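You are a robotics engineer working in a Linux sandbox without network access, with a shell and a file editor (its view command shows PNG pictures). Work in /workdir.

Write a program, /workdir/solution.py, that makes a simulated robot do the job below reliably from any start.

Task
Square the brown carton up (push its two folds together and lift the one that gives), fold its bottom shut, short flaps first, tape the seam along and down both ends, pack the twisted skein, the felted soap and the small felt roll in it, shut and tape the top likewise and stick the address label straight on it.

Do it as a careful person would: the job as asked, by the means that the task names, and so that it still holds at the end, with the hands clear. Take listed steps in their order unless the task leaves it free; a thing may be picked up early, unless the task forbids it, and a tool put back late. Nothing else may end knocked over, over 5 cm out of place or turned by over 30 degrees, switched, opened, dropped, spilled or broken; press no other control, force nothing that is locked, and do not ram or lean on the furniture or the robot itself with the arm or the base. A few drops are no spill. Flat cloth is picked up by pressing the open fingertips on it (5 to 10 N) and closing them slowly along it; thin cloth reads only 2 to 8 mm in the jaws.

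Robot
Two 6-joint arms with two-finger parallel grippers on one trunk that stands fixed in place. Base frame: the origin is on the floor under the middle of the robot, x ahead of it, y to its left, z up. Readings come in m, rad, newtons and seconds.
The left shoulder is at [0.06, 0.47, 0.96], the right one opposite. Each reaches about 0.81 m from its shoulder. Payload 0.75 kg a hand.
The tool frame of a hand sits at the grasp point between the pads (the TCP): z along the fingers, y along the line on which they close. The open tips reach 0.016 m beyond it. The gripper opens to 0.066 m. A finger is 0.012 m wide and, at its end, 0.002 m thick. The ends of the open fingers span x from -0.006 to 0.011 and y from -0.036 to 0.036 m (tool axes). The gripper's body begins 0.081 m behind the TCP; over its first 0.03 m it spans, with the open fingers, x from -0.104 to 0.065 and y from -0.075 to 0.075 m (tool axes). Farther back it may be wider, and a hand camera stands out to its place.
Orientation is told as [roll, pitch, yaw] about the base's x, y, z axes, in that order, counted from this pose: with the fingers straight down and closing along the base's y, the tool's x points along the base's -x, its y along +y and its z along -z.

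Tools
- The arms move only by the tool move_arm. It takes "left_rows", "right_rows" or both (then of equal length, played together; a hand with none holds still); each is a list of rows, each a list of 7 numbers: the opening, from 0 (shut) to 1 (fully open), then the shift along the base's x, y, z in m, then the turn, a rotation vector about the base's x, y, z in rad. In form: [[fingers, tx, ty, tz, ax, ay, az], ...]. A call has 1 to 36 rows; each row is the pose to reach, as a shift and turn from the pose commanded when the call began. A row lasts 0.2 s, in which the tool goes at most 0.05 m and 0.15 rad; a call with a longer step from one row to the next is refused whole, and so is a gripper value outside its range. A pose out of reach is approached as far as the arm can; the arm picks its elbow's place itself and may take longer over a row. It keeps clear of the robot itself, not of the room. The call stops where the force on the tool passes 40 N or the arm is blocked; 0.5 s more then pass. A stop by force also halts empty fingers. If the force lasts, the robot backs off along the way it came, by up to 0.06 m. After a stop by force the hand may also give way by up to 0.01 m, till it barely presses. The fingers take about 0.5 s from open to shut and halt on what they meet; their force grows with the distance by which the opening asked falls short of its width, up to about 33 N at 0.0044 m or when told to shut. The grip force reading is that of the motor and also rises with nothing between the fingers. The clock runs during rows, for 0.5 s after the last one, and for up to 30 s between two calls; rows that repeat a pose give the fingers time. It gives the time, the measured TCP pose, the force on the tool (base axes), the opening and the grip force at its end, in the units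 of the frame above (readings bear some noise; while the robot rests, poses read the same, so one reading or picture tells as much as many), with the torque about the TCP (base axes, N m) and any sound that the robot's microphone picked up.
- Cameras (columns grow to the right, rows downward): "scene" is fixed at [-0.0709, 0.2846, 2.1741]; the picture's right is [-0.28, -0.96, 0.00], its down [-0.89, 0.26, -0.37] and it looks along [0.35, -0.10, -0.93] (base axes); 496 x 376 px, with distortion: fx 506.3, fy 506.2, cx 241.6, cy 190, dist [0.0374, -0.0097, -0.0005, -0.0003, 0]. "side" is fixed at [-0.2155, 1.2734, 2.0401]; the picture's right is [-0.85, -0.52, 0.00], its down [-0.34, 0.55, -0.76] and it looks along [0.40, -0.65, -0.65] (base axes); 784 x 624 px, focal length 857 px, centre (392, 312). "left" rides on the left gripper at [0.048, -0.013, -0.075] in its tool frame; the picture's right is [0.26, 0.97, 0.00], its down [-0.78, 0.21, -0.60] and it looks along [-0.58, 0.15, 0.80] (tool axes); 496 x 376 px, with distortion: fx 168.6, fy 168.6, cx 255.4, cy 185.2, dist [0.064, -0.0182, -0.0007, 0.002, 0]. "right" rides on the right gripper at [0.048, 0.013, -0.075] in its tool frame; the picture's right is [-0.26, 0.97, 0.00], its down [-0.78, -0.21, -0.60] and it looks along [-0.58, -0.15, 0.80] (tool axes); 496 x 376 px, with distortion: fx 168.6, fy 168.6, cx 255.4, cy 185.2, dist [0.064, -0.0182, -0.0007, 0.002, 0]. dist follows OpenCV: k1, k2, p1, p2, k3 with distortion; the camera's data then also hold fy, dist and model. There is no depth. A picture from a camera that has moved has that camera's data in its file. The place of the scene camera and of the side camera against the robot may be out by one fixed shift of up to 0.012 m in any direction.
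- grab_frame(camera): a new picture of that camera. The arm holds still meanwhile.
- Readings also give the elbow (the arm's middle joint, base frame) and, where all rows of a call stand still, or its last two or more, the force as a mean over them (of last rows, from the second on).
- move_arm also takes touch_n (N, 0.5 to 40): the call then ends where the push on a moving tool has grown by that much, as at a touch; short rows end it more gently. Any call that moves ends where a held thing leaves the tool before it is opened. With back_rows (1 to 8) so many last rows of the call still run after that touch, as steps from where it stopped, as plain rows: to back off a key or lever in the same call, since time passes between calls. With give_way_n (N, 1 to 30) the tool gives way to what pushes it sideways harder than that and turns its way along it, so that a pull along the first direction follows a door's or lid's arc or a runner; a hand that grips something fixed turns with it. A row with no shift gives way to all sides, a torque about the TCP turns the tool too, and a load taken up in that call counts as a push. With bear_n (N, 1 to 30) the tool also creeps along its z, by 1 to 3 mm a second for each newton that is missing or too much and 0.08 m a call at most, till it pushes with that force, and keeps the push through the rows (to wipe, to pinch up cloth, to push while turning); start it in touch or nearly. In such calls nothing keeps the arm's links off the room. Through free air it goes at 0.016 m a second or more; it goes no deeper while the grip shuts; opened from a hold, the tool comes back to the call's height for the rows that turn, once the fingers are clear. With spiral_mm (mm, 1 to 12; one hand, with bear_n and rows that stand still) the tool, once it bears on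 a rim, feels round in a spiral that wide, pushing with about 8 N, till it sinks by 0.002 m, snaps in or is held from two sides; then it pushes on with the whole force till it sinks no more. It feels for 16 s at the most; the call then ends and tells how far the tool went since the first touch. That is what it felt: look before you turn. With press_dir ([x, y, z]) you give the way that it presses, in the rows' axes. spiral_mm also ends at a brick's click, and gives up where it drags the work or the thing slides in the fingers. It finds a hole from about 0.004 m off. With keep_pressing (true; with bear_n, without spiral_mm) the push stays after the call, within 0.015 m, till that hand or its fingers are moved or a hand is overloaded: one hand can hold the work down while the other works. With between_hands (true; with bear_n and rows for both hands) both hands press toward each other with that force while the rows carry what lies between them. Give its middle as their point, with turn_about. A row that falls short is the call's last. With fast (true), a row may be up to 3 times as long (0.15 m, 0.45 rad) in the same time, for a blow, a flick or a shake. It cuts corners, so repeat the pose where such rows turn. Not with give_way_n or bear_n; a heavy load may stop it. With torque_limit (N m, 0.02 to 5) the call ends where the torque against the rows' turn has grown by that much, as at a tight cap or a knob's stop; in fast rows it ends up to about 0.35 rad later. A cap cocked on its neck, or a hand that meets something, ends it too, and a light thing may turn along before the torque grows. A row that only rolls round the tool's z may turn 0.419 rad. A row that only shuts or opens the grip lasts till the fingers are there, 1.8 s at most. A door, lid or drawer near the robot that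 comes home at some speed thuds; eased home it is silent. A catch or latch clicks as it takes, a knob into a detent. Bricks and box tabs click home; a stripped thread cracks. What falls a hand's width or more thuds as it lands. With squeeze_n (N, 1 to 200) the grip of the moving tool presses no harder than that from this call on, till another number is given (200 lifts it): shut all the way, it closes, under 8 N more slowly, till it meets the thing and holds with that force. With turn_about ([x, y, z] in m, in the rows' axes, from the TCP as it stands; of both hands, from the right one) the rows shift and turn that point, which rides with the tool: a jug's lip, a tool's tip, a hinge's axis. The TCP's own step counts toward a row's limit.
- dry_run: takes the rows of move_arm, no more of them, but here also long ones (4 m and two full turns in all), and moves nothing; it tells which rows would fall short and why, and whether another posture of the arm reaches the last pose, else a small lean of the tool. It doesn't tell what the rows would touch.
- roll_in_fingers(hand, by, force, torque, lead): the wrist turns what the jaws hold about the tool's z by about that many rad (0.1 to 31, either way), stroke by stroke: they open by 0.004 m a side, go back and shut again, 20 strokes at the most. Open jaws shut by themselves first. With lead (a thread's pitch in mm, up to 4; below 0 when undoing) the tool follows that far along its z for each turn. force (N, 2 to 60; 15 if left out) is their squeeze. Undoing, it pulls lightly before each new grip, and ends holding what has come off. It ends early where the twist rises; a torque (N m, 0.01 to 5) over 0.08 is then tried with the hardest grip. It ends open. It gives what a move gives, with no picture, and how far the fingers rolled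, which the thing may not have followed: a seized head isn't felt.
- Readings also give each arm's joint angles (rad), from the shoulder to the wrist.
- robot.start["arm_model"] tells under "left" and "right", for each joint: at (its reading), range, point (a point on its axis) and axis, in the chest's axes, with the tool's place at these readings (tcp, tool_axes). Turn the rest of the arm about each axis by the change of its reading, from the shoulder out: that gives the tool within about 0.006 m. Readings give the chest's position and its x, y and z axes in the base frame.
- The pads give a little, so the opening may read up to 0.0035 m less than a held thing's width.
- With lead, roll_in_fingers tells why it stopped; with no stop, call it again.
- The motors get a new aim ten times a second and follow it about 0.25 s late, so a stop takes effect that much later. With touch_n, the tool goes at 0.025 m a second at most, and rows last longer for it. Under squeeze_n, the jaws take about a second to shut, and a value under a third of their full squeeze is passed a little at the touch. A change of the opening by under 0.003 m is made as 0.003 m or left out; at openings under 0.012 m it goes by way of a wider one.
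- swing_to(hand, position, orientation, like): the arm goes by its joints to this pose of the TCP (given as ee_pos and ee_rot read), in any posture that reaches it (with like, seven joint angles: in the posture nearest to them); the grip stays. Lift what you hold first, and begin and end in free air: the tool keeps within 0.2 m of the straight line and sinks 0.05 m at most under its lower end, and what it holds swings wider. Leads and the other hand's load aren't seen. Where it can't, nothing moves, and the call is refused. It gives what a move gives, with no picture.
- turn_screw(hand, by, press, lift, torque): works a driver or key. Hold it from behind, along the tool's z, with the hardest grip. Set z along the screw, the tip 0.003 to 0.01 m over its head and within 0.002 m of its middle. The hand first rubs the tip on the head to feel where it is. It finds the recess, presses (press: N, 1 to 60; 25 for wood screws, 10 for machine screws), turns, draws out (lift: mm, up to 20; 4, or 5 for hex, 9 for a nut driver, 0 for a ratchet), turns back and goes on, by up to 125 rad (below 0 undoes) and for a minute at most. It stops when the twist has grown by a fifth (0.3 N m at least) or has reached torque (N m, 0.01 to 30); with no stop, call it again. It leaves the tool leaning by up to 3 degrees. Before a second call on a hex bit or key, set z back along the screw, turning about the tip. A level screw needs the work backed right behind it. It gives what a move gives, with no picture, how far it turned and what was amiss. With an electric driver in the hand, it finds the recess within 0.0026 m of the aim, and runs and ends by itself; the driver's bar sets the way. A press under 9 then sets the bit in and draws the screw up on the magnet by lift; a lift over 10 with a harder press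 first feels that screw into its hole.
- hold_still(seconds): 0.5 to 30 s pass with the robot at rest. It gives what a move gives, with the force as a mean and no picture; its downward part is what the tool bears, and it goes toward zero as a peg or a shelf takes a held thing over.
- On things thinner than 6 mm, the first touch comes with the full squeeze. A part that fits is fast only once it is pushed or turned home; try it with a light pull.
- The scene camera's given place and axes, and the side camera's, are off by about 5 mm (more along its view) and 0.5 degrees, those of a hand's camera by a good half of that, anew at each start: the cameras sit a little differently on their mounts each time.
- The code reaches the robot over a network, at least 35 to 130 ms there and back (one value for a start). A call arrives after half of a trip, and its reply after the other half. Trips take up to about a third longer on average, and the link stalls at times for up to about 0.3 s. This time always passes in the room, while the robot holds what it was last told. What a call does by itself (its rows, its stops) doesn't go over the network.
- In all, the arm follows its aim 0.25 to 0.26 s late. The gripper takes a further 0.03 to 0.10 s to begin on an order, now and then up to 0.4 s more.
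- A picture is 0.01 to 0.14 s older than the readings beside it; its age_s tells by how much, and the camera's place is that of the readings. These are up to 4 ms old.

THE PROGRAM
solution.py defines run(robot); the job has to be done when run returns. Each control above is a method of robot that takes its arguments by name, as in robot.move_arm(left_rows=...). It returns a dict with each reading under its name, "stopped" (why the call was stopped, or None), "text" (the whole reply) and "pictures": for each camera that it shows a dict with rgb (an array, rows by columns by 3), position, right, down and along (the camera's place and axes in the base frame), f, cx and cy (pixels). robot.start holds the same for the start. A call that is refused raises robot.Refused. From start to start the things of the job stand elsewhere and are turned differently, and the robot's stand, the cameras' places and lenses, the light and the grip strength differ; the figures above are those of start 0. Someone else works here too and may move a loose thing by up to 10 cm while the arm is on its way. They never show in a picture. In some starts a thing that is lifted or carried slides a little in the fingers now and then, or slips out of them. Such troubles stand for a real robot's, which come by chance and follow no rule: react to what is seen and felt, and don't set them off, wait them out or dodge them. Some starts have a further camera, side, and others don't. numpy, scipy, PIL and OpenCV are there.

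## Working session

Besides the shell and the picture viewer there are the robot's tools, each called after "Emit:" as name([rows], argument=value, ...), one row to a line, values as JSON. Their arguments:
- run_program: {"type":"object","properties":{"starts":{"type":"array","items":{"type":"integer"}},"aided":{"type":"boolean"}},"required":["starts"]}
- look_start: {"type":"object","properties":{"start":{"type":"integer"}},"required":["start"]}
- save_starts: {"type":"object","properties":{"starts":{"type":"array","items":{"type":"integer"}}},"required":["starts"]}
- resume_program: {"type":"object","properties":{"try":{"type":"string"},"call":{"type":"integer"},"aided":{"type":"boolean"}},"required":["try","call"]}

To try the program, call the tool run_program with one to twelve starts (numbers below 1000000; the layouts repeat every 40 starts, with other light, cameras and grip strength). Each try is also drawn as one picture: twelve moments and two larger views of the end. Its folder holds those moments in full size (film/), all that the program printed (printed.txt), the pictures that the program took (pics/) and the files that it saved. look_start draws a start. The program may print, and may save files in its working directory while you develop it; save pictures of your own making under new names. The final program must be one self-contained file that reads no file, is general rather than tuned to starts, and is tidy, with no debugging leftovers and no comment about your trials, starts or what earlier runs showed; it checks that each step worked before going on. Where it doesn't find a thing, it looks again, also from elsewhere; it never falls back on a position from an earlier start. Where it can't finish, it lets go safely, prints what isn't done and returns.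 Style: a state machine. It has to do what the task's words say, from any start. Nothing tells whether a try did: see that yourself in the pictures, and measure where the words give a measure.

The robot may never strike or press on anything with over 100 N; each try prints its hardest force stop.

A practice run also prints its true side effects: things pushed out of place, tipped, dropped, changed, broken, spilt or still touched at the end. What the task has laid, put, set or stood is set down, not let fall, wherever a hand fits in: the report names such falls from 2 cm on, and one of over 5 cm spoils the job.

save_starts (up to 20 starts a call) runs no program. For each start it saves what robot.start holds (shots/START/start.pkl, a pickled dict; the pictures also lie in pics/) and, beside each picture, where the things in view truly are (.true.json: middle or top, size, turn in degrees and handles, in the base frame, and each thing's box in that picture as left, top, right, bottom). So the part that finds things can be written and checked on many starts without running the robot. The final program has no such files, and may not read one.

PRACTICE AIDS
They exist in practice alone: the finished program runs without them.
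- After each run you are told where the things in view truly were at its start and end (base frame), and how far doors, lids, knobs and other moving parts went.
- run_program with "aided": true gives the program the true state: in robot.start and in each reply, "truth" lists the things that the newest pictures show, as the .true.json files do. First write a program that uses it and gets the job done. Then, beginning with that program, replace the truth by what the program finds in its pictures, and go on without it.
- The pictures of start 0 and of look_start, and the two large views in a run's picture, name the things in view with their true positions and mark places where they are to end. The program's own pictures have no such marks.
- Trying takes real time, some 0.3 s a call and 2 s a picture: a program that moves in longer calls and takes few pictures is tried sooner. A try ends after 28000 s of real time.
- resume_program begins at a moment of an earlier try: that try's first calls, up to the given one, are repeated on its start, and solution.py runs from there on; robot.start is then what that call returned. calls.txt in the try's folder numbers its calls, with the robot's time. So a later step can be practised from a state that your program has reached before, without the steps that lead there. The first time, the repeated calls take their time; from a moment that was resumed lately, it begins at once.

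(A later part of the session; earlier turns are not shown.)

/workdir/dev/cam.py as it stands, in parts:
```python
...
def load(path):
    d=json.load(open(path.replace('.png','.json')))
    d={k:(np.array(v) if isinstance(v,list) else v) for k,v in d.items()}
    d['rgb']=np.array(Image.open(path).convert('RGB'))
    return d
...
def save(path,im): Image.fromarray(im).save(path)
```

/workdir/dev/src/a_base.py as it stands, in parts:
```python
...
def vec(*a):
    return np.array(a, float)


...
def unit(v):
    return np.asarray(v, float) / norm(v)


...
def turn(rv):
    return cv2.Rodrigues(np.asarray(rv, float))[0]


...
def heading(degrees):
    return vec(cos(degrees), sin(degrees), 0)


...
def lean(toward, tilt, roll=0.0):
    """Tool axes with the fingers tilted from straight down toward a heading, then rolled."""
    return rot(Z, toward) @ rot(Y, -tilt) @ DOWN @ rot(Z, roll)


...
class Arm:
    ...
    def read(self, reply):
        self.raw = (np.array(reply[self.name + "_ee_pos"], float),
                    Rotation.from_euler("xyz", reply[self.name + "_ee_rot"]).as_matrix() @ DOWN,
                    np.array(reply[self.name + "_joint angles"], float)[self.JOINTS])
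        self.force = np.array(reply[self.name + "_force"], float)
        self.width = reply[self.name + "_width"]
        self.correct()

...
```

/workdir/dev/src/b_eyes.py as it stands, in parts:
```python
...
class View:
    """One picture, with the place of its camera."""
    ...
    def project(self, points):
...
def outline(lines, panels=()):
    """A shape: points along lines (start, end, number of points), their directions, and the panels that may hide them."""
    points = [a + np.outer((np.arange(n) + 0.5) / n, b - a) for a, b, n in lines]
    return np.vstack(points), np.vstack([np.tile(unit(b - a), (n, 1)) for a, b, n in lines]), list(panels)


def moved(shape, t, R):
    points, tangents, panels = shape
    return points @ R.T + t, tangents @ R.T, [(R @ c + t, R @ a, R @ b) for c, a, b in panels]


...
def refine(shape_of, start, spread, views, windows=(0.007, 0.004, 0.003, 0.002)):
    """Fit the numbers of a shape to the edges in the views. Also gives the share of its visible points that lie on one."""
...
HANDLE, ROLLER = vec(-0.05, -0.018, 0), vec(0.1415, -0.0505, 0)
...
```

```bash
cd /workdir; for s in 0 5 10 21; do echo == $s; grep -E "spot gun|STOP|REACH" runs/078_start$s/log.txt | tail -5; done; cat dev/mont.py; cat dev/steps1.py | sed -n 1,200p
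```

```text
== 0
  spot gun [ 0.521 -0.19  -3.403] 0.63 err [-10.   5.] -0
  spot gun [ 0.52  -0.19  -3.056] 0.54 err [-11.   5.] -0
== 5
  spot gun [ 0.532 -0.127 10.232] 0.74 err [-7. -0.] -1
  spot gun [ 0.536 -0.125 10.745] 0.87 err [-3.  2.] -0
== 10
  spot gun [ 0.504 -0.215 10.535] 0.72 err [-11.   0.] -0
  spot gun [ 0.504 -0.214 10.158] 0.70 err [-11.   1.] -1
== 21
  spot gun [ 0.594 -0.223 20.017] 0.74 err [-9. -3.] 0
  spot gun [ 0.599 -0.221 19.591] 0.86 err [-4. -1.] -0
import sys
from PIL import Image, ImageDraw
def mont(out, files, cols=2, scale=1.0, rot=False, crop=None):
    ims=[]
    for f in files:
        im=Image.open(f).convert('RGB')
        if crop: im=im.crop(crop)
        if rot: im=im.rotate(180)
        im=im.resize((int(im.width*scale),int(im.height*scale)),Image.LANCZOS)
        ImageDraw.Draw(im).text((3,3),f.split('/')[-1],fill=(255,0,0))
        ims.append(im)
    w=max(i.width for i in ims); h=max(i.height for i in ims)
    W=Image.new('RGB',(w*cols,h*((len(ims)+cols-1)//cols)))
    for i,im in enumerate(ims): W.paste(im,((i%cols)*w,(i//cols)*h))
    W.save(out)
if __name__=='__main__':
    import argparse
    a=argparse.ArgumentParser(); a.add_argument('files',nargs='+'); a.add_argument('-o',default='/workdir/tmp/a.png'); a.add_argument('-c',type=int,default=2); a.add_argument('-s',type=float,default=1.0); a.add_argument('-r',action='store_true'); a.add_argument('-k',default=None)
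    n=a.parse_args(); mont(n.o,n.files,n.c,n.s,n.r,tuple(map(int,n.k.split(','))) if n.k else None)
TABLE = 0.74
def square(b, c, yaw, end=140):
    e = heading(yaw); n = np.cross(Z, e); c = vec(c[0], c[1], 0.74)
    RL = lean(yaw, 13); RR = lean(yaw + 180, 18)
    pl = c - 0.121 * e; pr = c + 0.261 * e
    b.go(L=tip_at(pl + 0.10 * Z, RL, 0.6), R=tip_at(pr + 0.10 * Z, RR, 0), free="LR")
    b.go(L=tip_at(pl + 0.02 * Z, RL), R=tip_at(pr + 0.02 * Z, RR), step=0.02, free="LR")
    b.go(L=tip_at(pl + 0.001 * Z, RL), R=tip_at(pr, RR), step=0.004)
    zl, zr = b.L.tip[2] - 0.74, b.R.tip[2] - 0.74 + 0.0045
    b.go(L=tip_at(pl + zl * Z, RL), R=tip_at(pr + zr * Z, RR), step=0.005)
    b.go(L=tip_at(pl + 0.013 * e + zl * Z, RL, None, 2 * e), R=tip_at(pr - 0.013 * e + zr * Z, RR, None, -2 * e), step=0.005)
    pl, pr = b.L.tip.copy(), b.R.tip.copy()
    def slide(th):
        return np.interp(th, [30, 90], [0, 0.08]) * e
    def arc(th):
        t = math.radians(th)
        return pr + slide(th) + 0.14 * (math.cos(t) - 1) * e + (0.14 * math.sin(t) - np.interp(th, [30, 90], [0, 0.025])) * Z
    def force(th):
        return np.interp(th, [0, 10, 30, 60, 90], [17, 15, 10, 7, 6])
    def at(ts):
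        b.go(L=[tip_at(pl + slide(t) + np.interp(t, [30, 90], [0, 0.008]) * Z, lean(yaw, np.interp(t, [30, 85], [13, 52])), None, force(t) * e) for t in ts],
             R=[tip_at(arc(t), lean(yaw + 180, np.interp(t, [40, 90], [18, 0])), None, -force(t) * e) for t in ts], step=0.01)
    at([0, 2, 4, 6, 8, 10]); at([14, 18, 22, 26, 30]); at([40, 50, 60, 70, 80, 90]); b.show(90); b.tr()
    top = b.R.tip.copy(); RR = b.R.aim[1]
    b.go(R=tip_at(top - 0.004 * Z, RR, None, -5 * e - 10 * Z), step=0.005)
    b.go(L=[tip_at(b.L.tip + 0.03 * Z - 0.06 * e, b.L.aim[1], None, 0 * e), tip_at(pl + 0.18 * Z - 0.1 * e, RL)], free="L")
    def over(th, push):
        t = math.radians(th)
        return tip_at(top + 0.125 * math.cos(t) * e + 0.125 * (math.sin(t) - 1) * Z - 0.004 * Z, lean(yaw + 160, np.interp(th, [100, 140], [0, 25])) @ rot(Z, -20), None, push)
    b.go(R=[over(t, np.interp(t, [90, 120], [1, 0.3]) * (-4 * e - 10 * Z)) for t in range(95, end + 1, 5)], step=0.01); b.show(end, "R"); b.tr()
    b.go(R=[over(t, 0 * e) for t in range(end, 69, -10)], step=0.02); b.show(end, "R"); b.tr()
    b.go(R=(b.R.aim[0] + 0.03 * e + 0.08 * Z,), free="R")

def roll(b, c0, c1, yaw, half, phi0, phi1, lift, force=5.0, peek=False):
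    """c0, c1: grip centre before and after; the axis runs along heading(yaw) from the left hand to the right."""
    e = heading(yaw)
    def hands(c, phi, gap, f):
        beta = np.clip(50 * math.cos(math.radians(phi)), -35, 35); Q = rot(e, phi); out = {}
        for key, s in (("L", 1), ("R", -1)):
            R = Q @ lean(yaw + 90 - 90 * s, 90 - beta)
            out[key] = tip_at(c - s * (half + gap) * e, R, 1.0, s * f * e)
        return out
    def go(poses, **k):
        return b.go(L=[p["L"] for p in poses], R=[p["R"] for p in poses], **k)
    b.travel(**hands(c0 + 0.10 * Z, phi0, 0.04, 0)); b.joints()
    go([hands(c0, phi0, 0.03, 0)], free="LR"); b.show("beside")
    go([hands(c0, phi0, 0.005, 0), hands(c0, phi0, 0.0, force)], step=0.01); b.show("squeezed"); b.tr()
    way = []
    for k in np.linspace(0, 1, 13):
        way.append(hands(c0 + (c1 - c0) * k + lift(k) * Z, phi0 + (phi1 - phi0) * k, 0, force))
    for part in (way[:4], way[4:9], way[9:]):
        go(part, step=0.02); b.show("rolling"); b.tr(); b.joints()
    go([hands(c1, phi1, 0, force)], step=0.008); b.show("down"); b.tr()
    go([hands(c1, phi1, 0.0, 0), hands(c1, phi1, 0.04, 0)], step=0.01, free="LR"); b.tr()
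    go([hands(c1 + 0.12 * Z, phi1, 0.06, 0)], free="LR")

def stand_up(b, c, yaw, goal, goal_yaw):
    """c: middle of the wall that lies on the table."""
    e = heading(yaw); n = np.cross(Z, e); mid = vec(c[0], c[1], TABLE + 0.0735)
    R = lean(yaw + 90, 45); p = mid + 0.107 * e - 0.095 * n
    b.travel(R=(p - 0.05 * R[:, 2] + 0.03 * Z - 0.02 * n, R, 1)); b.joints()
    b.go(R=(p - 0.04 * R[:, 2], R), free="R")
    b.go(R=(p, R), step=0.015); b.show("at flap", "R")
    b.go(R=[(None, None, 0)] * 4); b.show("pinched", "R"); b.tr()
    way = []
    for k in np.linspace(0, 1, 13)[1:]:
        Q = rot(Z, (goal_yaw - yaw) * k) @ rot(e, -90 * k)
        z = np.interp(k, [0, 0.25, 0.6, 1], [0.0735, 0.17, 0.19, 0.16])
        m = mid + (goal - mid) * k; m[2] = TABLE + z
        way.append((m + Q @ (p - mid), Q @ R))
    for part in (way[:4], way[4:8], way[8:]):
        b.go(R=part, free="R"); b.show("turning", "R"); b.tr(); b.joints()
    b.go(R=(way[-1][0] - 0.039 * Z, None, None, -2 * Z), step=0.01); b.show("down", "R"); b.tr()
    b.go(R=[(None, None, 1, 0 * Z)] * 3); b.tr()
    b.go(R=(b.R.aim[0] - 0.07 * b.R.aim[1][:, 2],), free="R")

def frame(b, fresh=True):
    """Middle on the table, heading of the long sides, heading of the short sides (both mod 180)."""
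    for cam in ("side", "scene") if fresh else ():
        b.look(cam); T = b.truth
        if "brown carton" in T:
            break
    T = b.known
    c, e = np.array(T["brown carton"]["centre"]), heading(T["brown carton"]["yaw"])
    n = np.cross(Z, e); n *= np.sign(n @ (np.array(T["brown carton inside"]["top"]) - c))
    th = math.radians(next((t["now"] if "back" not in k else 180 - t["now"] for k, t in b.truth.items() if k.endswith("wall")), 90))
    d = math.cos(th) * e + math.sin(th) * n
    c = c + 0.07 * d + 0.002 * n; c[2] = TABLE
    return c, azimuth(e), azimuth(d)

def fold(b, c, d, normal, half, rim, r=0.05, tilt=58, grip=0.5, stops=(20, 45, 70, 90), keep=False):
    """d: from the middle to the left hand's crease; normal: that flap's outward normal."""
    def at(th, s):
        t = math.radians(th); off = 0.006
        n = s * normal
        return tip_at(c + s * half * d + rim * Z - (r * math.sin(t) - off * math.cos(t)) * n + (r * math.cos(t) + off * math.sin(t)) * Z, lean(azimuth(-n), tilt), grip)
    def go(ts, **k):
        return b.go(L=[at(t, 1) for t in ts], R=[at(t, -1) for t in ts], **k)
    def out(s, gap, up):
        p, R, g, _ = at(0, s)
        return p + gap * s * normal + up * Z, R, g
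    b.travel(L=out(1, 0.05, 0.06), R=out(-1, 0.05, 0.06)); b.joints()
    b.go(L=out(1, 0.03, 0), R=out(-1, 0.03, 0), free="LR")
    last = 0
    for end in stops:
        go(list(range(last, end, 10)) + [end], step=0.012); last = end; b.show(f"{end} {tang(b.L, normal):.1f} {tang(b.R, normal):.1f}"); b.tr()
    if not keep:
        go(range(end, -1, -15), step=0.02)
        b.go(L=out(1, 0.04, 0.05), R=out(-1, 0.04, 0.05), free="LR"); b.tr()

def tang(a, d):
    r = a.p - a.shoulder; t = unit(vec(-r[1], r[0], 0)); return a.force @ t / (t @ d)

def yaw_by(b, c, across, rim, angle, goal):
    """Pinch the long flap on the side of across and turn the carton about its middle."""
    R = lean(azimuth(across) + 90, 0); p = c + 0.072 * across + (rim + 0.055) * Z
    R = min((R, R @ rot(Z, 180)), key=lambda R: sum(b.R.cost(min(b.R.postures(c + Q @ (p - c), Q @ R)[0], key=b.R.cost)) for Q in (np.eye(3), rot(Z, angle))))
    b.travel(R=(p + 0.07 * Z, R, 1)); b.joints(); b.go(R=(p, R), step=0.015); b.go(R=[(None, None, 0)] * 4); b.show("pinch", "R")
    b.go(R=[(c + (goal - c) * k + rot(Z, angle * k) @ (p - c) + np.interp(k, [0, 0.2, 0.8, 1], [0.01, 0.02, 0.02, 0]) * Z, rot(Z, angle * k) @ R) for k in np.linspace(0, 1, 11)], step=0.02); b.joints(); b.tr()
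    b.go(R=[(None, None, 1)] * 3); b.go(R=(b.R.aim[0] + 0.07 * Z,), free="R")

def crease(b, key, w, n, side, depth=0.024):
    """w: middle of the crease; n: inward; side: level and along the crease, away from the robot."""
    R = lean(azimuth(side), 10)
    def at(x, z, grip=1):
        return tip_at(w + 0.028 * side + (x - 0.036) * n + z * Z, R, grip)
    b.travel(**{key: at(-0.045, 0.11)})
    b.go(**{key: at(-0.035, 0.048)}, free=key)
    for way in ([at(0.0, 0.048), at(0.02, 0.044)], [at(0.038, 0.03), at(0.042, 0.0)], [at(0.042, -depth)]):
        b.go(**{key: way}, step=0.012); b.show("fold", key); b.tr()
    b.go(**{key: [at(0.036, -depth, g) for g in (0.8, 0.6, 0.4, 0.2, 0, 0, 0)]}); b.show("crease", key); b.tr()

def pinch(b, key, p, side, down=4):
    R = lean(azimuth(side), 0); arm = getattr(b, key)
    R = min((R, R @ rot(Z, 180)), key=lambda R: arm.cost(min(arm.postures(p, R)[0], key=arm.cost)))
    b.travel(**{key: (p + 0.07 * Z, R, 1)}); b.go(**{key: (p, R)}, step=0.015); b.go(**{key: [(None, None, 0)] * 4}); b.go(**{key: (None, None, None, -down * Z)})

def let_go(b, keys, up=0.07):
    b.go(**{k: [(None, None, 1, 0 * Z)] * 3 for k in keys}); b.go(**{k: (getattr(b, k).aim[0] + up * Z,) for k in keys}, free=keys)

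def recrease(b, key, w, n, side, depth=0.026):
    R = lean(azimuth(side), 10)
    def at(x, z, grip=1):
        return tip_at(w + 0.028 * side + (x - 0.036) * n + z * Z, R, grip)
    b.travel(**{key: at(0.042, 0.10)})
    b.go(**{key: at(0.042, 0.04)}, free=key)
    b.go(**{key: at(0.042, -depth)}, step=0.012); b.show("fold", key); b.tr()
    for _ in range(3):
        if not b.go(**{key: [at(0.036, -depth, 0)] * 5}):
            break
    b.show("crease", key); b.tr()

def push_long(b, key, w, n, stops, r=0.055, tilt=55, grip=0.5):
    R = lean(azimuth(n), tilt)
    def at(th):
        t = math.radians(th); off = 0.005
        return tip_at(w + (r * math.sin(t) - off * math.cos(t)) * n + (r * math.cos(t) + off * math.sin(t)) * Z, R, grip)
    b.travel(**{key: (at(0)[0] - 0.05 * n + 0.05 * Z, R, grip)}); b.joints()
    b.go(**{key: (at(0)[0] - 0.03 * n, R)}, free=key)
    last = 0
    for end in stops:
        b.go(**{key: [at(t) for t in list(range(last, end, 10)) + [end]]}, step=0.012); last = end; b.show(f"{end} {tang(getattr(b, key), n):.1f}", key); b.tr()

def vee(b, key, w, n, stops, r=0.045, tilt=45, press=12, start=0):
    """Push a long flap in with the upper finger; the lower one ends at the wall."""
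    arm = getattr(b, key)
    R = min((lean(azimuth(n), tilt, s) for s in (90, -90)), key=lambda R: arm.cost(min(arm.postures(w, R)[0], key=arm.cost)))
    up = R[:, 1] * np.sign(R[2, 1])
    def at(th, f=0, r=r):
        t = math.radians(th); off = 0.004
        return tip_at(w + (r * math.sin(t) - off * math.cos(t)) * n + (r * math.cos(t) + off * math.sin(t)) * Z - 0.034 * up, R, 1, -f * Z)
    def arc(th):
        return at(th, np.interp(th, [45, 90], [0, press]), np.interp(th, [45, 90], [0.056, r]))
    b.travel(**{key: (arc(start)[0] - 0.05 * n + 0.05 * Z, R, 1)}); b.joints()
    b.go(**{key: (arc(start)[0] - 0.03 * n, R)}, free=key)
    last = start
    for end in stops:
        b.go(**{key: [arc(t) for t in list(range(last, end, 10)) + [end]]}, step=0.012); last = end; b.show(f"{end} {tang(arm, n):.1f}", key); b.tr()

def straddle(b, c, ya):
    s = heading(ya); n = heading(ya + 90); w = c - 0.07 * n + 0.171 * Z + 0.065 * s
    R = lean(ya + 180, 35)
    def at(th):
        t = math.radians(th); r = np.interp(th, [0, 90], [0.055, 0.048]); g = np.interp(th, [30, 90], [1, 0.6])
        return tip_at(w + (r * math.sin(t) - 0.002 * math.cos(t) + 0.033 * g) * n + (r * math.cos(t) + 0.003 * math.sin(t)) * Z, R, g, np.interp(th, [0, 20, 60, 90], [0, 1, 1, 1]) * 6 * math.cos(t) * n - np.interp(th, [0, 60, 90], [0, 6, 16]) * Z)
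    b.go(L=[(b.L.aim[0], None, 1, 0 * Z)] * 3)
    b.go(L=at(0), free="L"); b.show("0", "L"); b.tr()
    for ts in ((10, 20, 30, 45), (55, 65, 75, 85, 90)):
        b.go(L=[at(t) for t in ts], step=0.01); b.show(ts[-1], "L"); b.tr()

def steady(b, key, w, n, r=0.04, press=12):
    arm = getattr(b, key)
    R = min((lean(azimuth(n), 45, s) for s in (90, -90)), key=lambda R: arm.cost(min(arm.postures(w, R)[0], key=arm.cost)))
    up = R[:, 1] * np.sign(R[2, 1]); p = w + r * n + 0.002 * Z - 0.034 * up
    b.travel(**{key: tip_at(p + 0.04 * Z - 0.02 * n, R, 1)})
    b.go(**{key: tip_at(p + 0.015 * Z, R)}, free=key)
    b.go(**{key: tip_at(p, R, 1, -press * Z)}, step=0.006)

def flip(b, c, ya, force=12.0, sense=-1, beta0=40):
    """Squeeze the long walls and turn end over end; ya heads to the near end."""
```

```bash
cd /workdir; sed -n 200,300p dev/steps1.py; echo ----; cat dev/e29.py; echo ----; cat dev/e33.py
```

```text
    """Squeeze the long walls and turn end over end; ya heads to the near end."""
    e = heading(ya + 90); yaw = ya + 90
    def hands(z, phi, gap, f):
        beta = np.clip(60 * math.cos(math.radians(phi)), -beta0, beta0); Q = rot(e, sense * phi); out = {}
        for key, s in (("L", 1), ("R", -1)):
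            R = Q @ lean(yaw + 90 - 90 * s, 90 - beta, 90 + 90 * s * sense)
            out[key] = tip_at(c + z * Z - s * (0.072 + gap) * e, R, 1.0, s * f * e)
        return out
    def go(poses, **k):
        return b.go(L=[p["L"] for p in poses], R=[p["R"] for p in poses], **k)
    z0 = 0.10
    b.travel(**hands(z0 + 0.10, 0, 0.05, 0), like={'R': vec(0.8, 0, 2, -0.4, -0.4, -2.5)}); b.joints()
    go([hands(z0, 0, 0.03, 0)], free="LR"); b.show("beside")
    go([hands(z0, 0, 0.005, 0), hands(z0, 0, 0.0, force)], step=0.01); b.show(f"squeezed {tang(b.L, e):.1f} {tang(b.R, e):.1f}"); b.tr()
    go([hands(z0 + 0.07, 0, 0.0, force)], step=0.015); b.show("lifted"); b.tr()
    for a in (0, 60, 120):
        go([hands(z0 + 0.07, phi, 0, force) for phi in range(a + 15, a + 61, 15)], step=0.02); b.show(f"{a + 60} {tang(b.L, e):.1f} {tang(b.R, e):.1f}"); b.tr(); b.joints()
    go([hands(0.175 - z0, 180, 0, force)], step=0.012); b.show("down"); b.tr()
    go([hands(0.175 - z0, 180, 0.0, 0), hands(0.175 - z0, 180, 0.04, 0)], step=0.01, free="LR"); b.tr()
    go([hands(0.2, 180, 0.07, 0)], free="LR")

def tip_on_end(b, c, ya, force=10.0, grip=0.7, z0=0.13, off=0.05):
    s = heading(ya); e = heading(ya + 90)
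    def hands(phi, gap, f, up=0.0):
        t = math.radians(phi); out = {}
        g = c + (0.11 * phi / 90 - off) * s + (z0 * math.cos(t) + (0.107 + off) * math.sin(t) + up) * Z
        for key, k in (("L", 1), ("R", -1)):
            R = lean(azimuth(k * e), 86, k * (phi - 30))
            out[key] = tip_at(g - k * (0.0735 + gap) * e, R, grip, k * f * e)
        return out
    def go(poses, **k):
        return b.go(L=[p["L"] for p in poses], R=[p["R"] for p in poses], **k)
    b.travel(**hands(0, 0.05, 0, 0.05)); b.joints()
    go([hands(0, 0.025, 0)], free="LR")
    go([hands(0, 0.003, 0), hands(0, 0, force)], step=0.01); b.show("squeezed"); b.tr()
    go([hands(phi, 0, force, 0.015) for phi in (0, 15, 30, 45)], step=0.02); b.show("45"); b.tr(); b.joints()
    go([hands(phi, 0, force, 0.015) for phi in (60, 75, 90)], step=0.02); b.show("90"); b.tr(); b.joints()
    go([hands(90, 0, force, -0.004)], step=0.008); b.show("down"); b.tr()
    go([hands(90, 0, 0, -0.004), hands(90, 0.04, 0)], step=0.01, free="LR"); b.tr()
    go([hands(90, 0.05, 0, 0.12)], free="LR")
    return c + (0.11 - off + 0.1745 - z0) * s

def set_upright(b, foot, ya, goal, goal_ya, tilt=55, roll=180):
    s = heading(ya); e = heading(ya + 90)
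    p = foot - 0.15 * s + 0.137 * Z + 0.072 * e; R = lean(ya, tilt, roll)
    b.travel(R=(p - 0.06 * R[:, 2] + 0.05 * Z, R, 1)); b.joints()
    b.go(R=(p - 0.05 * R[:, 2], R), free="R")
    b.go(R=(p, R), step=0.015); b.show("at flap", "R")
    b.go(R=[(None, None, 0)] * 4); b.show("pinched", "R"); b.tr()
    end = goal + 0.03 * heading(goal_ya) + 0.072 * heading(goal_ya + 90)
    def at(phi, up):
        t = math.radians(phi); q = p + (end - p) * phi / 90; q[2] = TABLE + 0.137 * math.cos(t) + 0.15 * math.sin(t) + up
        return q, rot(Z, (goal_ya - ya) * phi / 90) @ rot(e, phi) @ R
    for part in ((0, 15, 30), (45, 60), (75, 90)):
        b.go(R=[at(phi, 0.03) for phi in part], step=0.025); b.show(part[-1], "R"); b.tr(); b.joints()
    b.go(R=(*at(90, 0), None, -2 * Z), step=0.01); b.show("down", "R"); b.tr()
    b.go(R=[(None, None, 1, 0 * Z)] * 3); b.tr()
    b.go(R=(b.R.aim[0] - 0.07 * b.R.aim[1][:, 2],), free="R"); b.tr()
----
def run(robot):
    b = Hands(robot); b.L.grip = 0.6; b.R.grip = 0
    c, ya, yb = frame(b)
    s = heading(ya); n = heading(ya + 90); top = c + 0.1745 * Z
    h = nominal(b, 52); h.fix()
    edge = top - 0.107 * s
    b.R.push = 3.5 * Z
    b.R.cmd = b.R.command(b.R.p, b.R.R, b.R.q, b.R.drag)
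    b.go(R=(*h.at(edge - 0.012 * s - 0.05 * Z, s, -93), None, 3.5 * Z + 7 * s), step=0.005); h.fix(False, f"pressed {tang(b.R, s):.1f}")
    b.go(R=h.at(edge - 0.012 * s - 0.03 * Z, s, -95), step=0.005); h.fix(True, f"-30 {tang(b.R, s):.1f}")
    b.go(R=h.at(edge - 0.012 * s - 0.01 * Z, s, -100), step=0.005); h.fix(False, f"-10 {tang(b.R, s):.1f}")
    b.go(R=h.at(edge - 0.012 * s + 0.004 * Z, s, -108), step=0.005); h.fix(False, f"a {tang(b.R, s):.1f}")
    b.go(R=(*h.at(edge - 0.008 * s + 0.016 * Z, s, -114), None, 3.5 * Z + 4 * s), step=0.005); h.fix(False, "b")
    b.go(R=(*h.at(edge + 0.012 * s + 0.014 * Z, s, -116), None, 1 * Z), step=0.005); h.fix(False, "c")
    if (h.now()[0] - edge) @ s < 0.002:
        return
    b.go(R=(*h.at(edge + 0.04 * s + 0.012 * Z, s, -116), None, -4 * Z), step=0.008); h.fix(True, "d")
    b.go(R=h.at(top + 0.012 * Z - 0.03 * s, s, -110), step=0.01); h.fix(True, "mid")
    b.go(L=(b.L.p + 0.045 * Z,), step=0.008, free="L"); h.fix(False, "left off")
    b.go(L=(b.L.p - 0.08 * n, None, 1), free="L")
    c, ya, yb = frame(b); s = heading(ya); n = heading(ya + 90); top = c + 0.1745 * Z
    steady(b, "L", top - 0.07 * n - 0.02 * s, n); h.fix(False, "steady")
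    for x, psi in ((0.0, -110), (0.03, -115), (0.06, -125), (0.08, -135), (0.10, -150)):
        c, ya, yb = frame(b, False); s = heading(ya); n = heading(ya + 90); top = c + 0.1745 * Z
        b.go(R=h.at(top + 0.012 * Z + x * s, s, psi), step=0.01); h.fix(True, f"{x}")
    edge = top + 0.107 * s
    b.go(R=(*h.at(edge + 0.015 * s + 0.008 * Z, s, -155), None, 1 * Z), step=0.005); h.fix(True, "e")
    b.go(R=(*h.at(edge + 0.012 * s - 0.005 * Z, s, -160), None, 3.5 * Z - 6 * s), step=0.005); h.fix(True, f"f {tang(b.R, s):.1f}")
    for z in (-0.025, -0.045):
        b.go(R=h.at(edge + 0.012 * s + z * Z, s, -160), step=0.006); h.fix(False, f"{z} {tang(b.R, s):.1f}")
    b.joints(); b.look("scene")
    b.dump()
----
def run(robot):
    b = Hands(robot); b.L.grip = 1; b.R.grip = 1
    c, ya, yb = frame(b)
    foot = tip_on_end(b, c, ya)
    b.travel(L=(vec(0.3, 0.3, 1.05), lean(-30, 0), 1))
    set_upright(b, foot, ya, vec(0.37, 0.02, TABLE), 150)
    b.look("scene"); b.dump()
```

```bash
cd /workdir; cat > dev/o7.py <<'EOF'
exec(open('/workdir/dev/off.py').read())
np.set_printoptions(precision=3)
def mkview(rgb, pos, axes, K, dist, gain):
    v = View(dict(rgb=rgb, position=pos, right=axes[:,0], down=axes[:,1], along=axes[:,2], f=K[0,0], fy=K[1,1], cx=K[0,2], cy=K[1,2], dist=dist), "right", None, gain)
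    return v
ims = []
for s in (0, 5, 10, 21):
    for k, (rgb, pos, axes, K, dist, gain, p, R, t) in enumerate(pickle.load(open(f'/workdir/runs/078_start{s}/gun.pkl', 'rb'))):
        if t:
            c, h = np.array(t['centre']), np.array(t['handles'][0])
            Rg = lean(0, 52, 180).T
            print(s, k, 'origin in tool', R.T @ (c - p), 'nominal', -Rg @ HANDLE, 'handle', R.T @ (h - p), 'pitch', np.degrees(np.arctan2(*(R.T @ (c - h))[[0, 2]])).round(1), t.get('tilt'), t['yaw'])
        else: print(s, k, None)
        ims.append(np.rot90(rgb, 2))
print(np.degrees(np.arctan2(*(Rg @ -vec(-0.093, -0.018, 0))[[0, 2]])))
Image.fromarray(np.vstack([np.hstack([ims[4*i+j] for j in (0, 1, 3)]) for i in range(4)])).save('/workdir/tmp/a.png')
EOF
OMP_NUM_THREADS=1 python3 dev/o7.py
```

```text
0 0 origin in tool [ 0.049 -0.014  0.037] nominal [ 0.031 -0.018  0.039] handle [-0.025  0.003 -0.02 ] pitch 52.3 3 -3.0
0 1 origin in tool [ 0.042 -0.026  0.033] nominal [ 0.031 -0.018  0.039] handle [-0.032 -0.009 -0.025] pitch 52.0 76 -116.0
0 2 origin in tool [ 0.044 -0.027  0.036] nominal [ 0.031 -0.018  0.039] handle [-0.03  -0.009 -0.021] pitch 52.5 77 -59.0
0 3 origin in tool [ 0.045 -0.025  0.041] nominal [ 0.031 -0.018  0.039] handle [-0.029 -0.008 -0.016] pitch 52.5 83 -44.0
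5 0 origin in tool [ 0.043 -0.016  0.03 ] nominal [ 0.031 -0.018  0.039] handle [-0.033 -0.    -0.026] pitch 53.6 2 11.0
5 1 origin in tool [ 0.043 -0.014  0.031] nominal [ 0.031 -0.018  0.039] handle [-0.033  0.002 -0.025] pitch 53.6 74 -119.0
5 2 origin in tool [ 0.042 -0.017  0.03 ] nominal [ 0.031 -0.018  0.039] handle [-0.033 -0.    -0.025] pitch 53.6 76 -62.0
5 3 origin in tool [ 0.042 -0.018  0.03 ] nominal [ 0.031 -0.018  0.039] handle [-0.034 -0.001 -0.025] pitch 53.8 83 -45.0
10 0 origin in tool [ 0.047 -0.016  0.033] nominal [ 0.031 -0.018  0.039] handle [-0.029  0.001 -0.021] pitch 54.3 1 10.0
10 1 origin in tool [ 0.036 -0.024  0.034] nominal [ 0.031 -0.018  0.039] handle [-0.035 -0.005 -0.026] pitch 49.4 78 -115.0
10 2 origin in tool [ 0.038 -0.024  0.035] nominal [ 0.031 -0.018  0.039] handle [-0.033 -0.006 -0.025] pitch 49.7 79 -54.0
10 3 origin in tool [ 0.04  -0.022  0.038] nominal [ 0.031 -0.018  0.039] handle [-0.032 -0.004 -0.022] pitch 50.2 85 -40.0
21 0 origin in tool [ 0.035 -0.017  0.043] nominal [ 0.031 -0.018  0.039] handle [-0.018  0.    -0.033] pitch 35.1 20 20.0
21 1 origin in tool [ 0.032 -0.02   0.042] nominal [ 0.031 -0.018  0.039] handle [-0.025 -0.002 -0.033] pitch 36.9 92 71.0
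21 2 origin in tool [ 0.032 -0.02   0.042] nominal [ 0.031 -0.018  0.039] handle [-0.024 -0.003 -0.033] pitch 36.6 91 -24.0
21 3 origin in tool [ 0.033 -0.02   0.042] nominal [ 0.031 -0.018  0.039] handle [-0.021 -0.003 -0.034] pitch 35.7 91 -24.0
38.0
```

View /workdir/tmp/a.png

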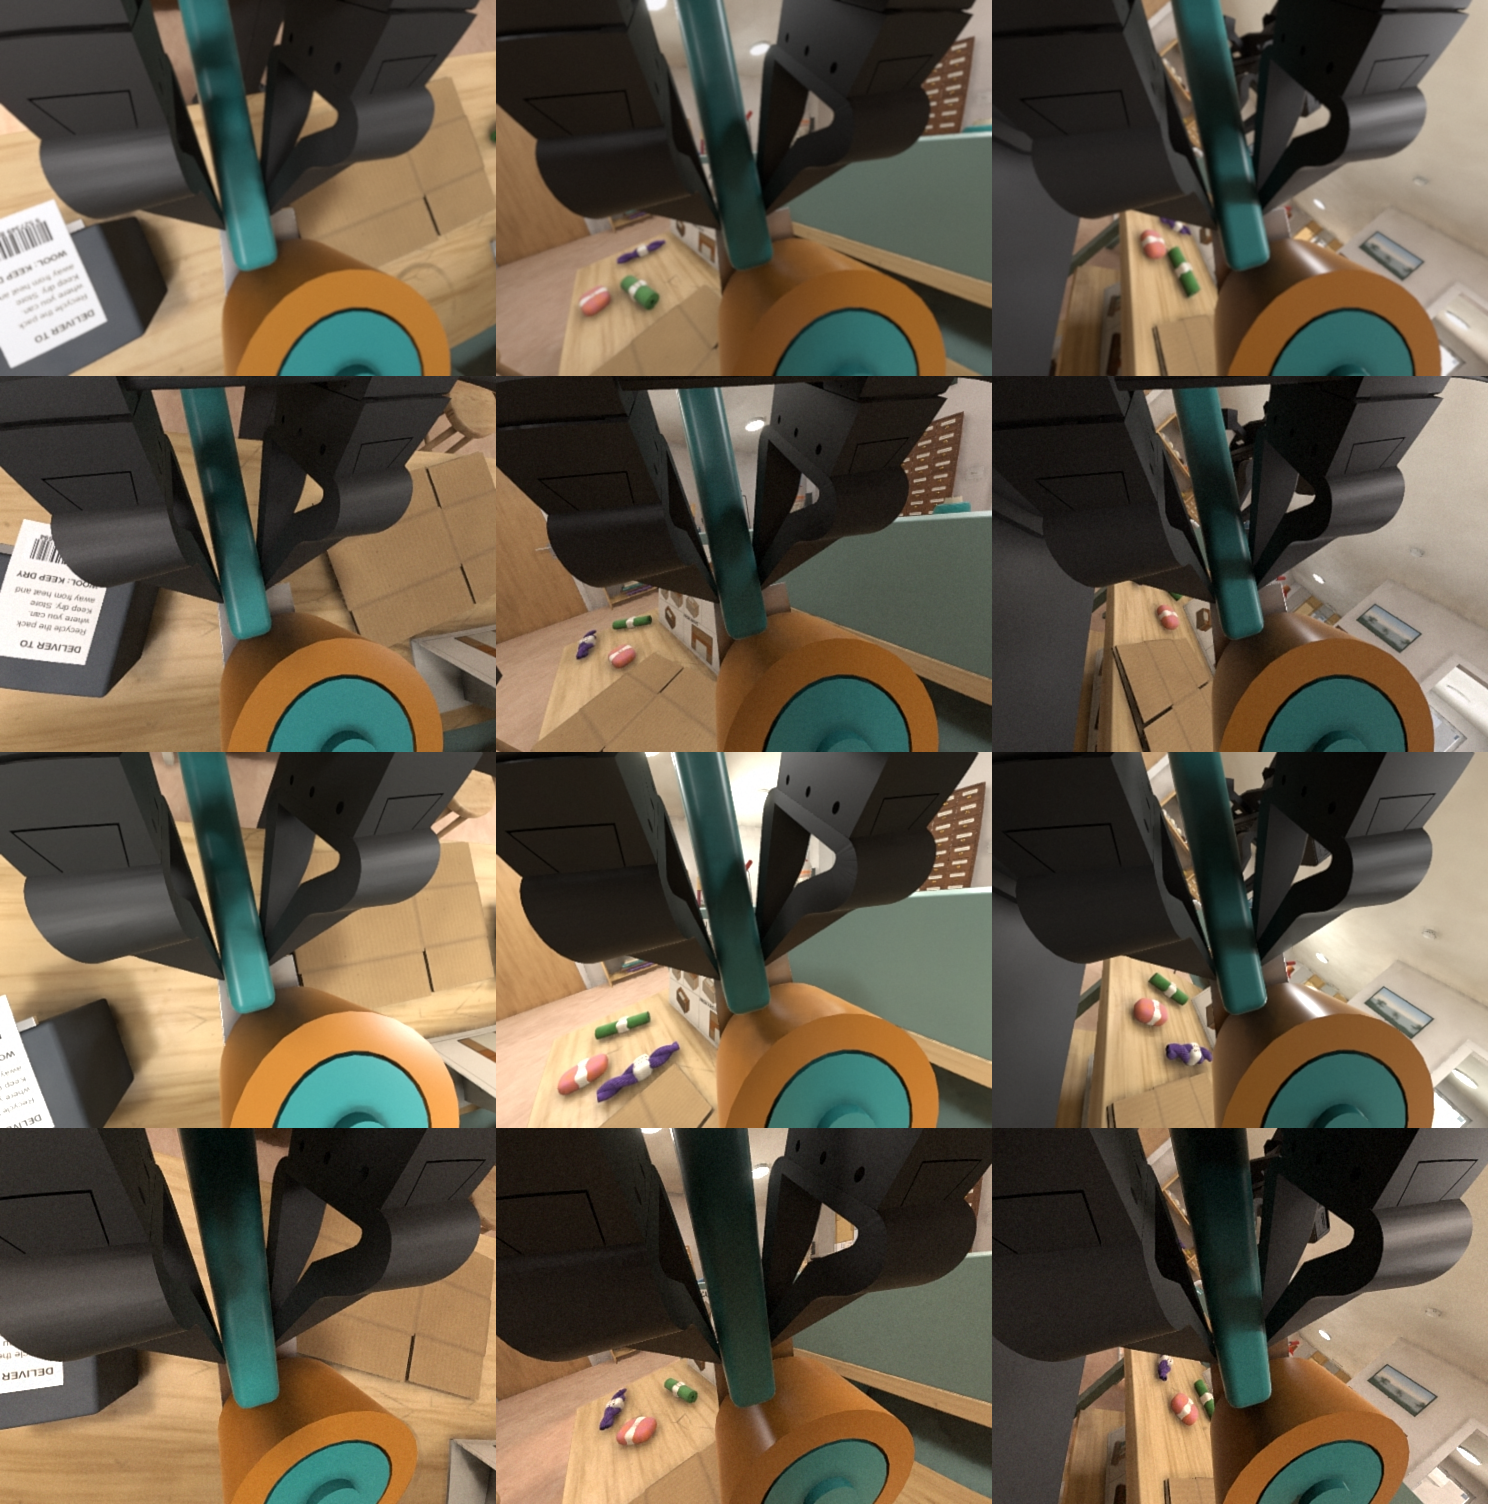

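```bash
cd /workdir; cat > dev/o7.py <<'EOF'
exec(open('/workdir/dev/off.py').read())
np.set_printoptions(precision=3)
def mkview(rgb, pos, axes, K, dist, gain):
    v = View(dict(rgb=rgb, position=pos, right=axes[:,0], down=axes[:,1], along=axes[:,2], f=K[0,0], fy=K[1,1], cx=K[0,2], cy=K[1,2], dist=dist), "right", None, gain)
    return v
def gun_shape(D=(0.037, 0.054, 0.025, 0.011, 0.015, -0.032)):
    hub, roll, up, hw, hh, end = D
    lines = [(vec(0.04, 0.0085, up) + r * heading(a - 4), vec(0.04, 0.0085, up) + r * heading(a + 4), 1) for r in (hub, roll) for a in range(0, 360, 8)]
    lines += [(vec(-0.11, -0.018 + k * hw, hh - 0.002), vec(end - 0.004, -0.018 + k * hw, hh - 0.002), 14) for k in (1, -1)]
    lines += [(vec(end, -0.025, hh - 0.002), vec(end, -0.011, hh - 0.002), 6)]
    return outline(lines)
def pose(x, p, R):
    G = R @ lean(0, x[0], 180).T @ turn(np.radians([x[1], 0, x[2]]))
    return p - G @ (HANDLE + x[3:6]), G
if __name__ == '__main__':
  ims = []
  S = gun_shape()
  for s in (0, 5, 10, 21):
    for k, (rgb, pos, axes, K, dist, gain, p, R, t) in enumerate(pickle.load(open(f'/workdir/runs/078_start{s}/gun.pkl', 'rb'))):
        v = mkview(rgb, pos, axes, K, dist, gain); v.robot[:] = 0
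        t0 = time.time()
        x, share = max((refine(lambda x: moved(S, *pose(x, p, R)), (pitch, 0, 0, 0, 0, 0), (8, 3, 3, 0.01, 0.003, 0.005), [v], (0.01, 0.006, 0.004, 0.002, 0.0015)) for pitch in (35, 45, 55)), key=lambda f: f[1])
        g, G = pose(x, p, R)
        c, h = np.array(t['centre']), np.array(t['handles'][0])
        a, b = G @ vec(-0.093, -0.018, 0), h - c
        print(s, k, x[:3].round(1), (x[3:] * 1000).round(1), f'{share:.2f}', 'origin err', (G.T @ (g - c) * 1000).round(), 'dir err', np.degrees(G.T @ np.cross(unit(b), unit(a))).round(1), f'{time.time() - t0:.1f}')
        im = cv2.resize(rgb, None, fx=2, fy=2)
        for q in v.project(moved(S, g, G)[0]): cv2.circle(im, tuple(int(z) for z in np.clip(2 * q + 0.5, -9, 2000)), 2, (255, 0, 0), -1)
        ims.append(np.rot90(im, 2)[:, 300:])
  Image.fromarray(np.vstack([np.hstack([ims[4*i+j] for i in (0, 3)]) for j in (0, 1)])).save('/workdir/tmp/a.png')
EOF
OMP_NUM_THREADS=1 python3 dev/o7.py
```

```text
0 0 [37.1 -0.7 -0.2] [-0.5  1.1  3.6] 0.72 origin err [-11.   3.  -4.] dir err [ 0.1 -0.5  0.5] 0.1
0 1 [38.  -0.5  0.2] [-0.5  0.8  3. ] 0.71 origin err [-3. -8. -3.] dir err [-0.   0.1  0.9] 0.1
0 2 [36.9 -0.7  0. ] [-1.4  0.8  3.3] 0.72 origin err [ -5. -10.  -1.] dir err [ 0.1 -0.4  0. ] 0.1
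0 3 [37.9 -0.5 -0.1] [-0.4  1.1  3.2] 0.72 origin err [-10.  -8.   1.] dir err [-0.1  0.5  0.4] 0.1
5 0 [36.1 -0.2 -0.3] [-1.1  0.3  2.1] 0.73 origin err [-1.  1. -4.] dir err [ 0.  -0.2  0.8] 0.1
5 1 [36.6 -0.1 -0.3] [-1.5  0.7  3.2] 0.78 origin err [-1.  3. -4.] dir err [-0.   0.2  0.8] 0.1
5 2 [37.5 -0.2 -0.1] [-0.4 -0.1  1.4] 0.76 origin err [-1.  1. -3.] dir err [-0.2  1.1  0.6] 0.1
5 3 [37.6 -0.3 -0.4] [-0.7  0.5  1.5] 0.73 origin err [-1. -1. -3.] dir err [-0.3  1.5  0.2] 0.1
10 0 [34.1 -0.4 -0.2] [2.8 0.5 3.8] 0.72 origin err [-10.   1.  -3.] dir err [ 0.3 -1.5  0.4] 0.1
10 1 [39.4 -0.3  0.6] [2.3 0.4 3.3] 0.73 origin err [-2. -6.  0.] dir err [ 0.2 -1.1  0.2] 0.1
10 2 [39.6 -0.2  0.7] [1.7 0.4 2.7] 0.73 origin err [-4. -6.  1.] dir err [ 0.1 -0.7  0.8] 0.0
10 3 [41.  -0.   0.3] [3.4 1.1 1.1] 0.73 origin err [-9. -4.  2.] dir err [-0.2  1.1  0.7] 0.1
21 0 [53.8  0.   0.1] [-1.9  1.2 -2. ] 0.74 origin err [-4. -0. -1.] dir err [ 0.2 -1.1  0.4] 0.1
21 1 [53.4 -0.   0.6] [-1.4  1.  -2. ] 0.77 origin err [-2. -3.  2.] dir err [-0.1  0.3  0.8] 0.1
21 2 [53.1 -0.2  0.2] [-1.4  1.3 -2. ] 0.78 origin err [-1. -4.  1.] dir err [ 0.  -0.2  0.4] 0.1
21 3 [53.7 -0.  -0. ] [-1.9  1.5 -2.3] 0.76 origin err [-2. -4.  0.] dir err [ 0.1 -0.5  0.5] 0.1
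```

View /workdir/tmp/a.png

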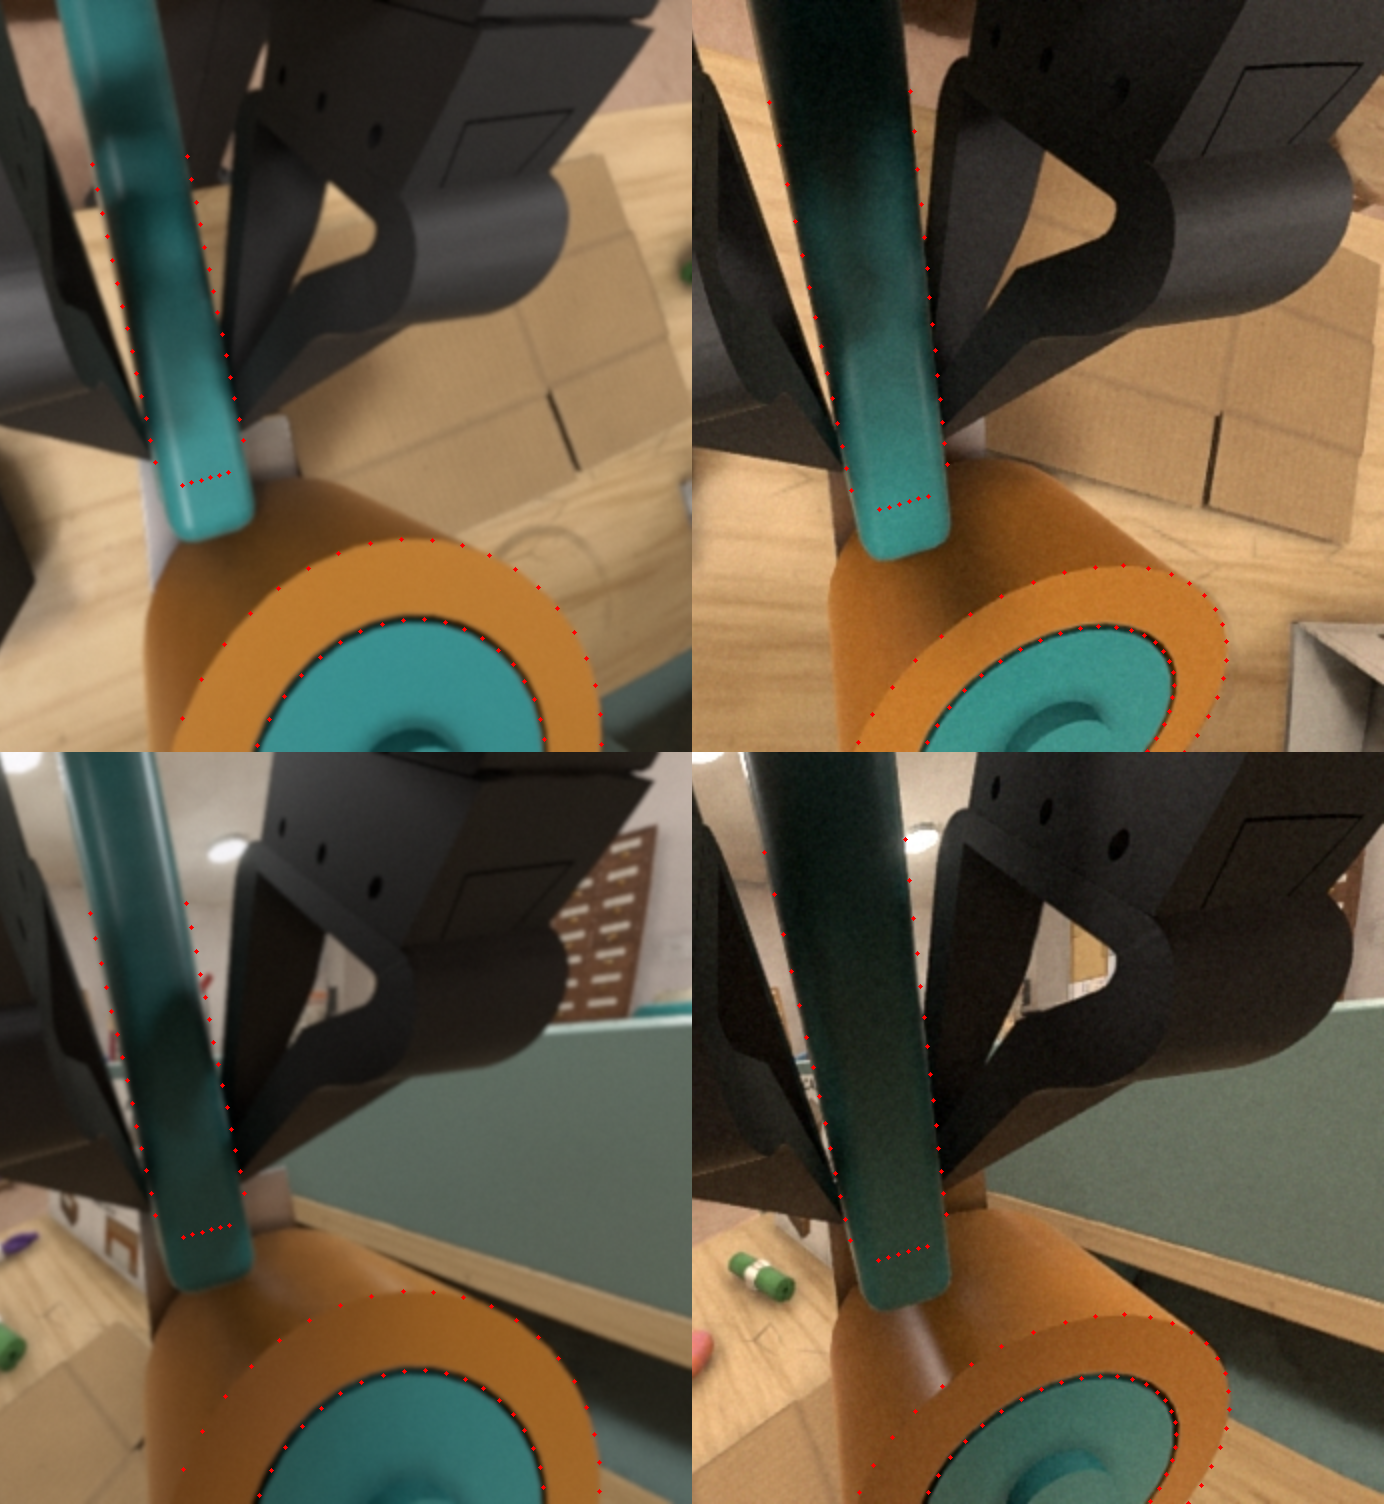

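```bash
cd /workdir; cat > dev/o8.py <<'EOF'
src = open('/workdir/dev/o7.py').read().split("if __name__")[0]; exec(src)
data = [(s, d) for s in (0, 5, 10, 21) for d in pickle.load(open(f'/workdir/runs/078_start{s}/gun.pkl', 'rb'))]
views = [mkview(*d[:6]) for s, d in data]
for v in views: v.robot[:] = 0
for D in [(0.037, 0.054, 0.025, 0.011, 0.015, e) for e in (-0.022, -0.02, -0.018, -0.016)] + [(0.037, 0.054, 0.025, hw, 0.015, -0.018) for hw in (0.010, 0.0105)] + [(0.0375, 0.054, 0.025, 0.0105, 0.015, -0.018), (0.0365, 0.054, 0.025, 0.0105, 0.015, -0.018), (0.037, 0.054, 0.024, 0.0105, 0.015, -0.018)]:
    S = gun_shape(D); out = []
    for v, (s, (*_, p, R, t)) in zip(views, data):
        x, share = max((refine(lambda x: moved(S, *pose(x, p, R)), (pitch, 0, 0, 0, 0, 0), (8, 3, 3, 0.01, 0.003, 0.005), [v], (0.01, 0.006, 0.004, 0.002, 0.0015)) for pitch in (35, 45, 55)), key=lambda f: f[1])
        g, G = pose(x, p, R); c, h = np.array(t['centre']), np.array(t['handles'][0]); a, b = G @ vec(-0.093, -0.018, 0), h - c
        out.append(np.r_[share, np.degrees(G.T @ np.cross(unit(b), unit(a)))[1:], x[3:] * 1000, G.T @ (g - c) * 1000])
    out = np.array(out); print(D, out.mean(0).round(2), out.std(0).round(2))
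EOF
OMP_NUM_THREADS=1 python3 dev/o8.py
```

```text
(0.037, 0.054, 0.025, 0.011, 0.015, -0.022) [ 0.78 -0.27  0.91 -1.54  0.56  2.49 -2.87 -2.11 -1.93] [0.01 0.65 0.25 1.81 0.45 2.46 3.75 3.84 2.02]
(0.037, 0.054, 0.025, 0.011, 0.015, -0.02) [ 0.79 -0.32  0.83 -1.36  0.62  2.38 -3.03 -2.24 -1.79] [0.01 0.66 0.26 1.77 0.4  2.4  3.59 3.9  1.99]
(0.037, 0.054, 0.025, 0.011, 0.015, -0.018) [ 0.79 -0.27  0.53 -0.35  0.78  1.74 -3.93 -2.68 -1.21] [0.01 0.73 0.29 1.8  0.38 2.18 3.57 3.93 1.96]
(0.037, 0.054, 0.025, 0.011, 0.015, -0.016) [ 0.79 -0.29  0.25  0.53  0.9   1.26 -4.71 -3.08 -0.71] [0.01 0.79 0.26 1.96 0.38 2.06 3.73 4.   1.98]
(0.037, 0.054, 0.025, 0.01, 0.015, -0.018) [ 0.79  1.09  0.6   1.    1.23 -0.51 -5.31 -3.07 -0.28] [0.01 0.6  0.28 1.68 0.46 2.21 3.53 3.94 1.98]
(0.037, 0.054, 0.025, 0.0105, 0.015, -0.018) [ 0.79  0.41  0.57  0.3   0.99  0.64 -4.59 -2.86 -0.76] [0.01 0.67 0.29 1.72 0.43 2.22 3.52 3.95 1.95]
(0.0375, 0.054, 0.025, 0.0105, 0.015, -0.018) [ 0.79  0.53  0.5   0.38  1.06  0.37 -4.64 -3.   -0.62] [0.01 0.67 0.3  1.71 0.43 2.12 3.5  4.   2.03]
(0.0365, 0.054, 0.025, 0.0105, 0.015, -0.018) [ 0.79  0.39  0.67  0.24  0.92  0.84 -4.57 -2.69 -0.94] [0.01 0.58 0.28 1.72 0.43 2.26 3.56 3.92 1.98]
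(0.037, 0.054, 0.024, 0.0105, 0.015, -0.018) [ 0.79 -0.16  0.47  0.24  1.09  0.15 -4.49 -3.05  0.26] [0.01 0.73 0.31 1.67 0.44 2.22 3.49 3.99 2.03]
```

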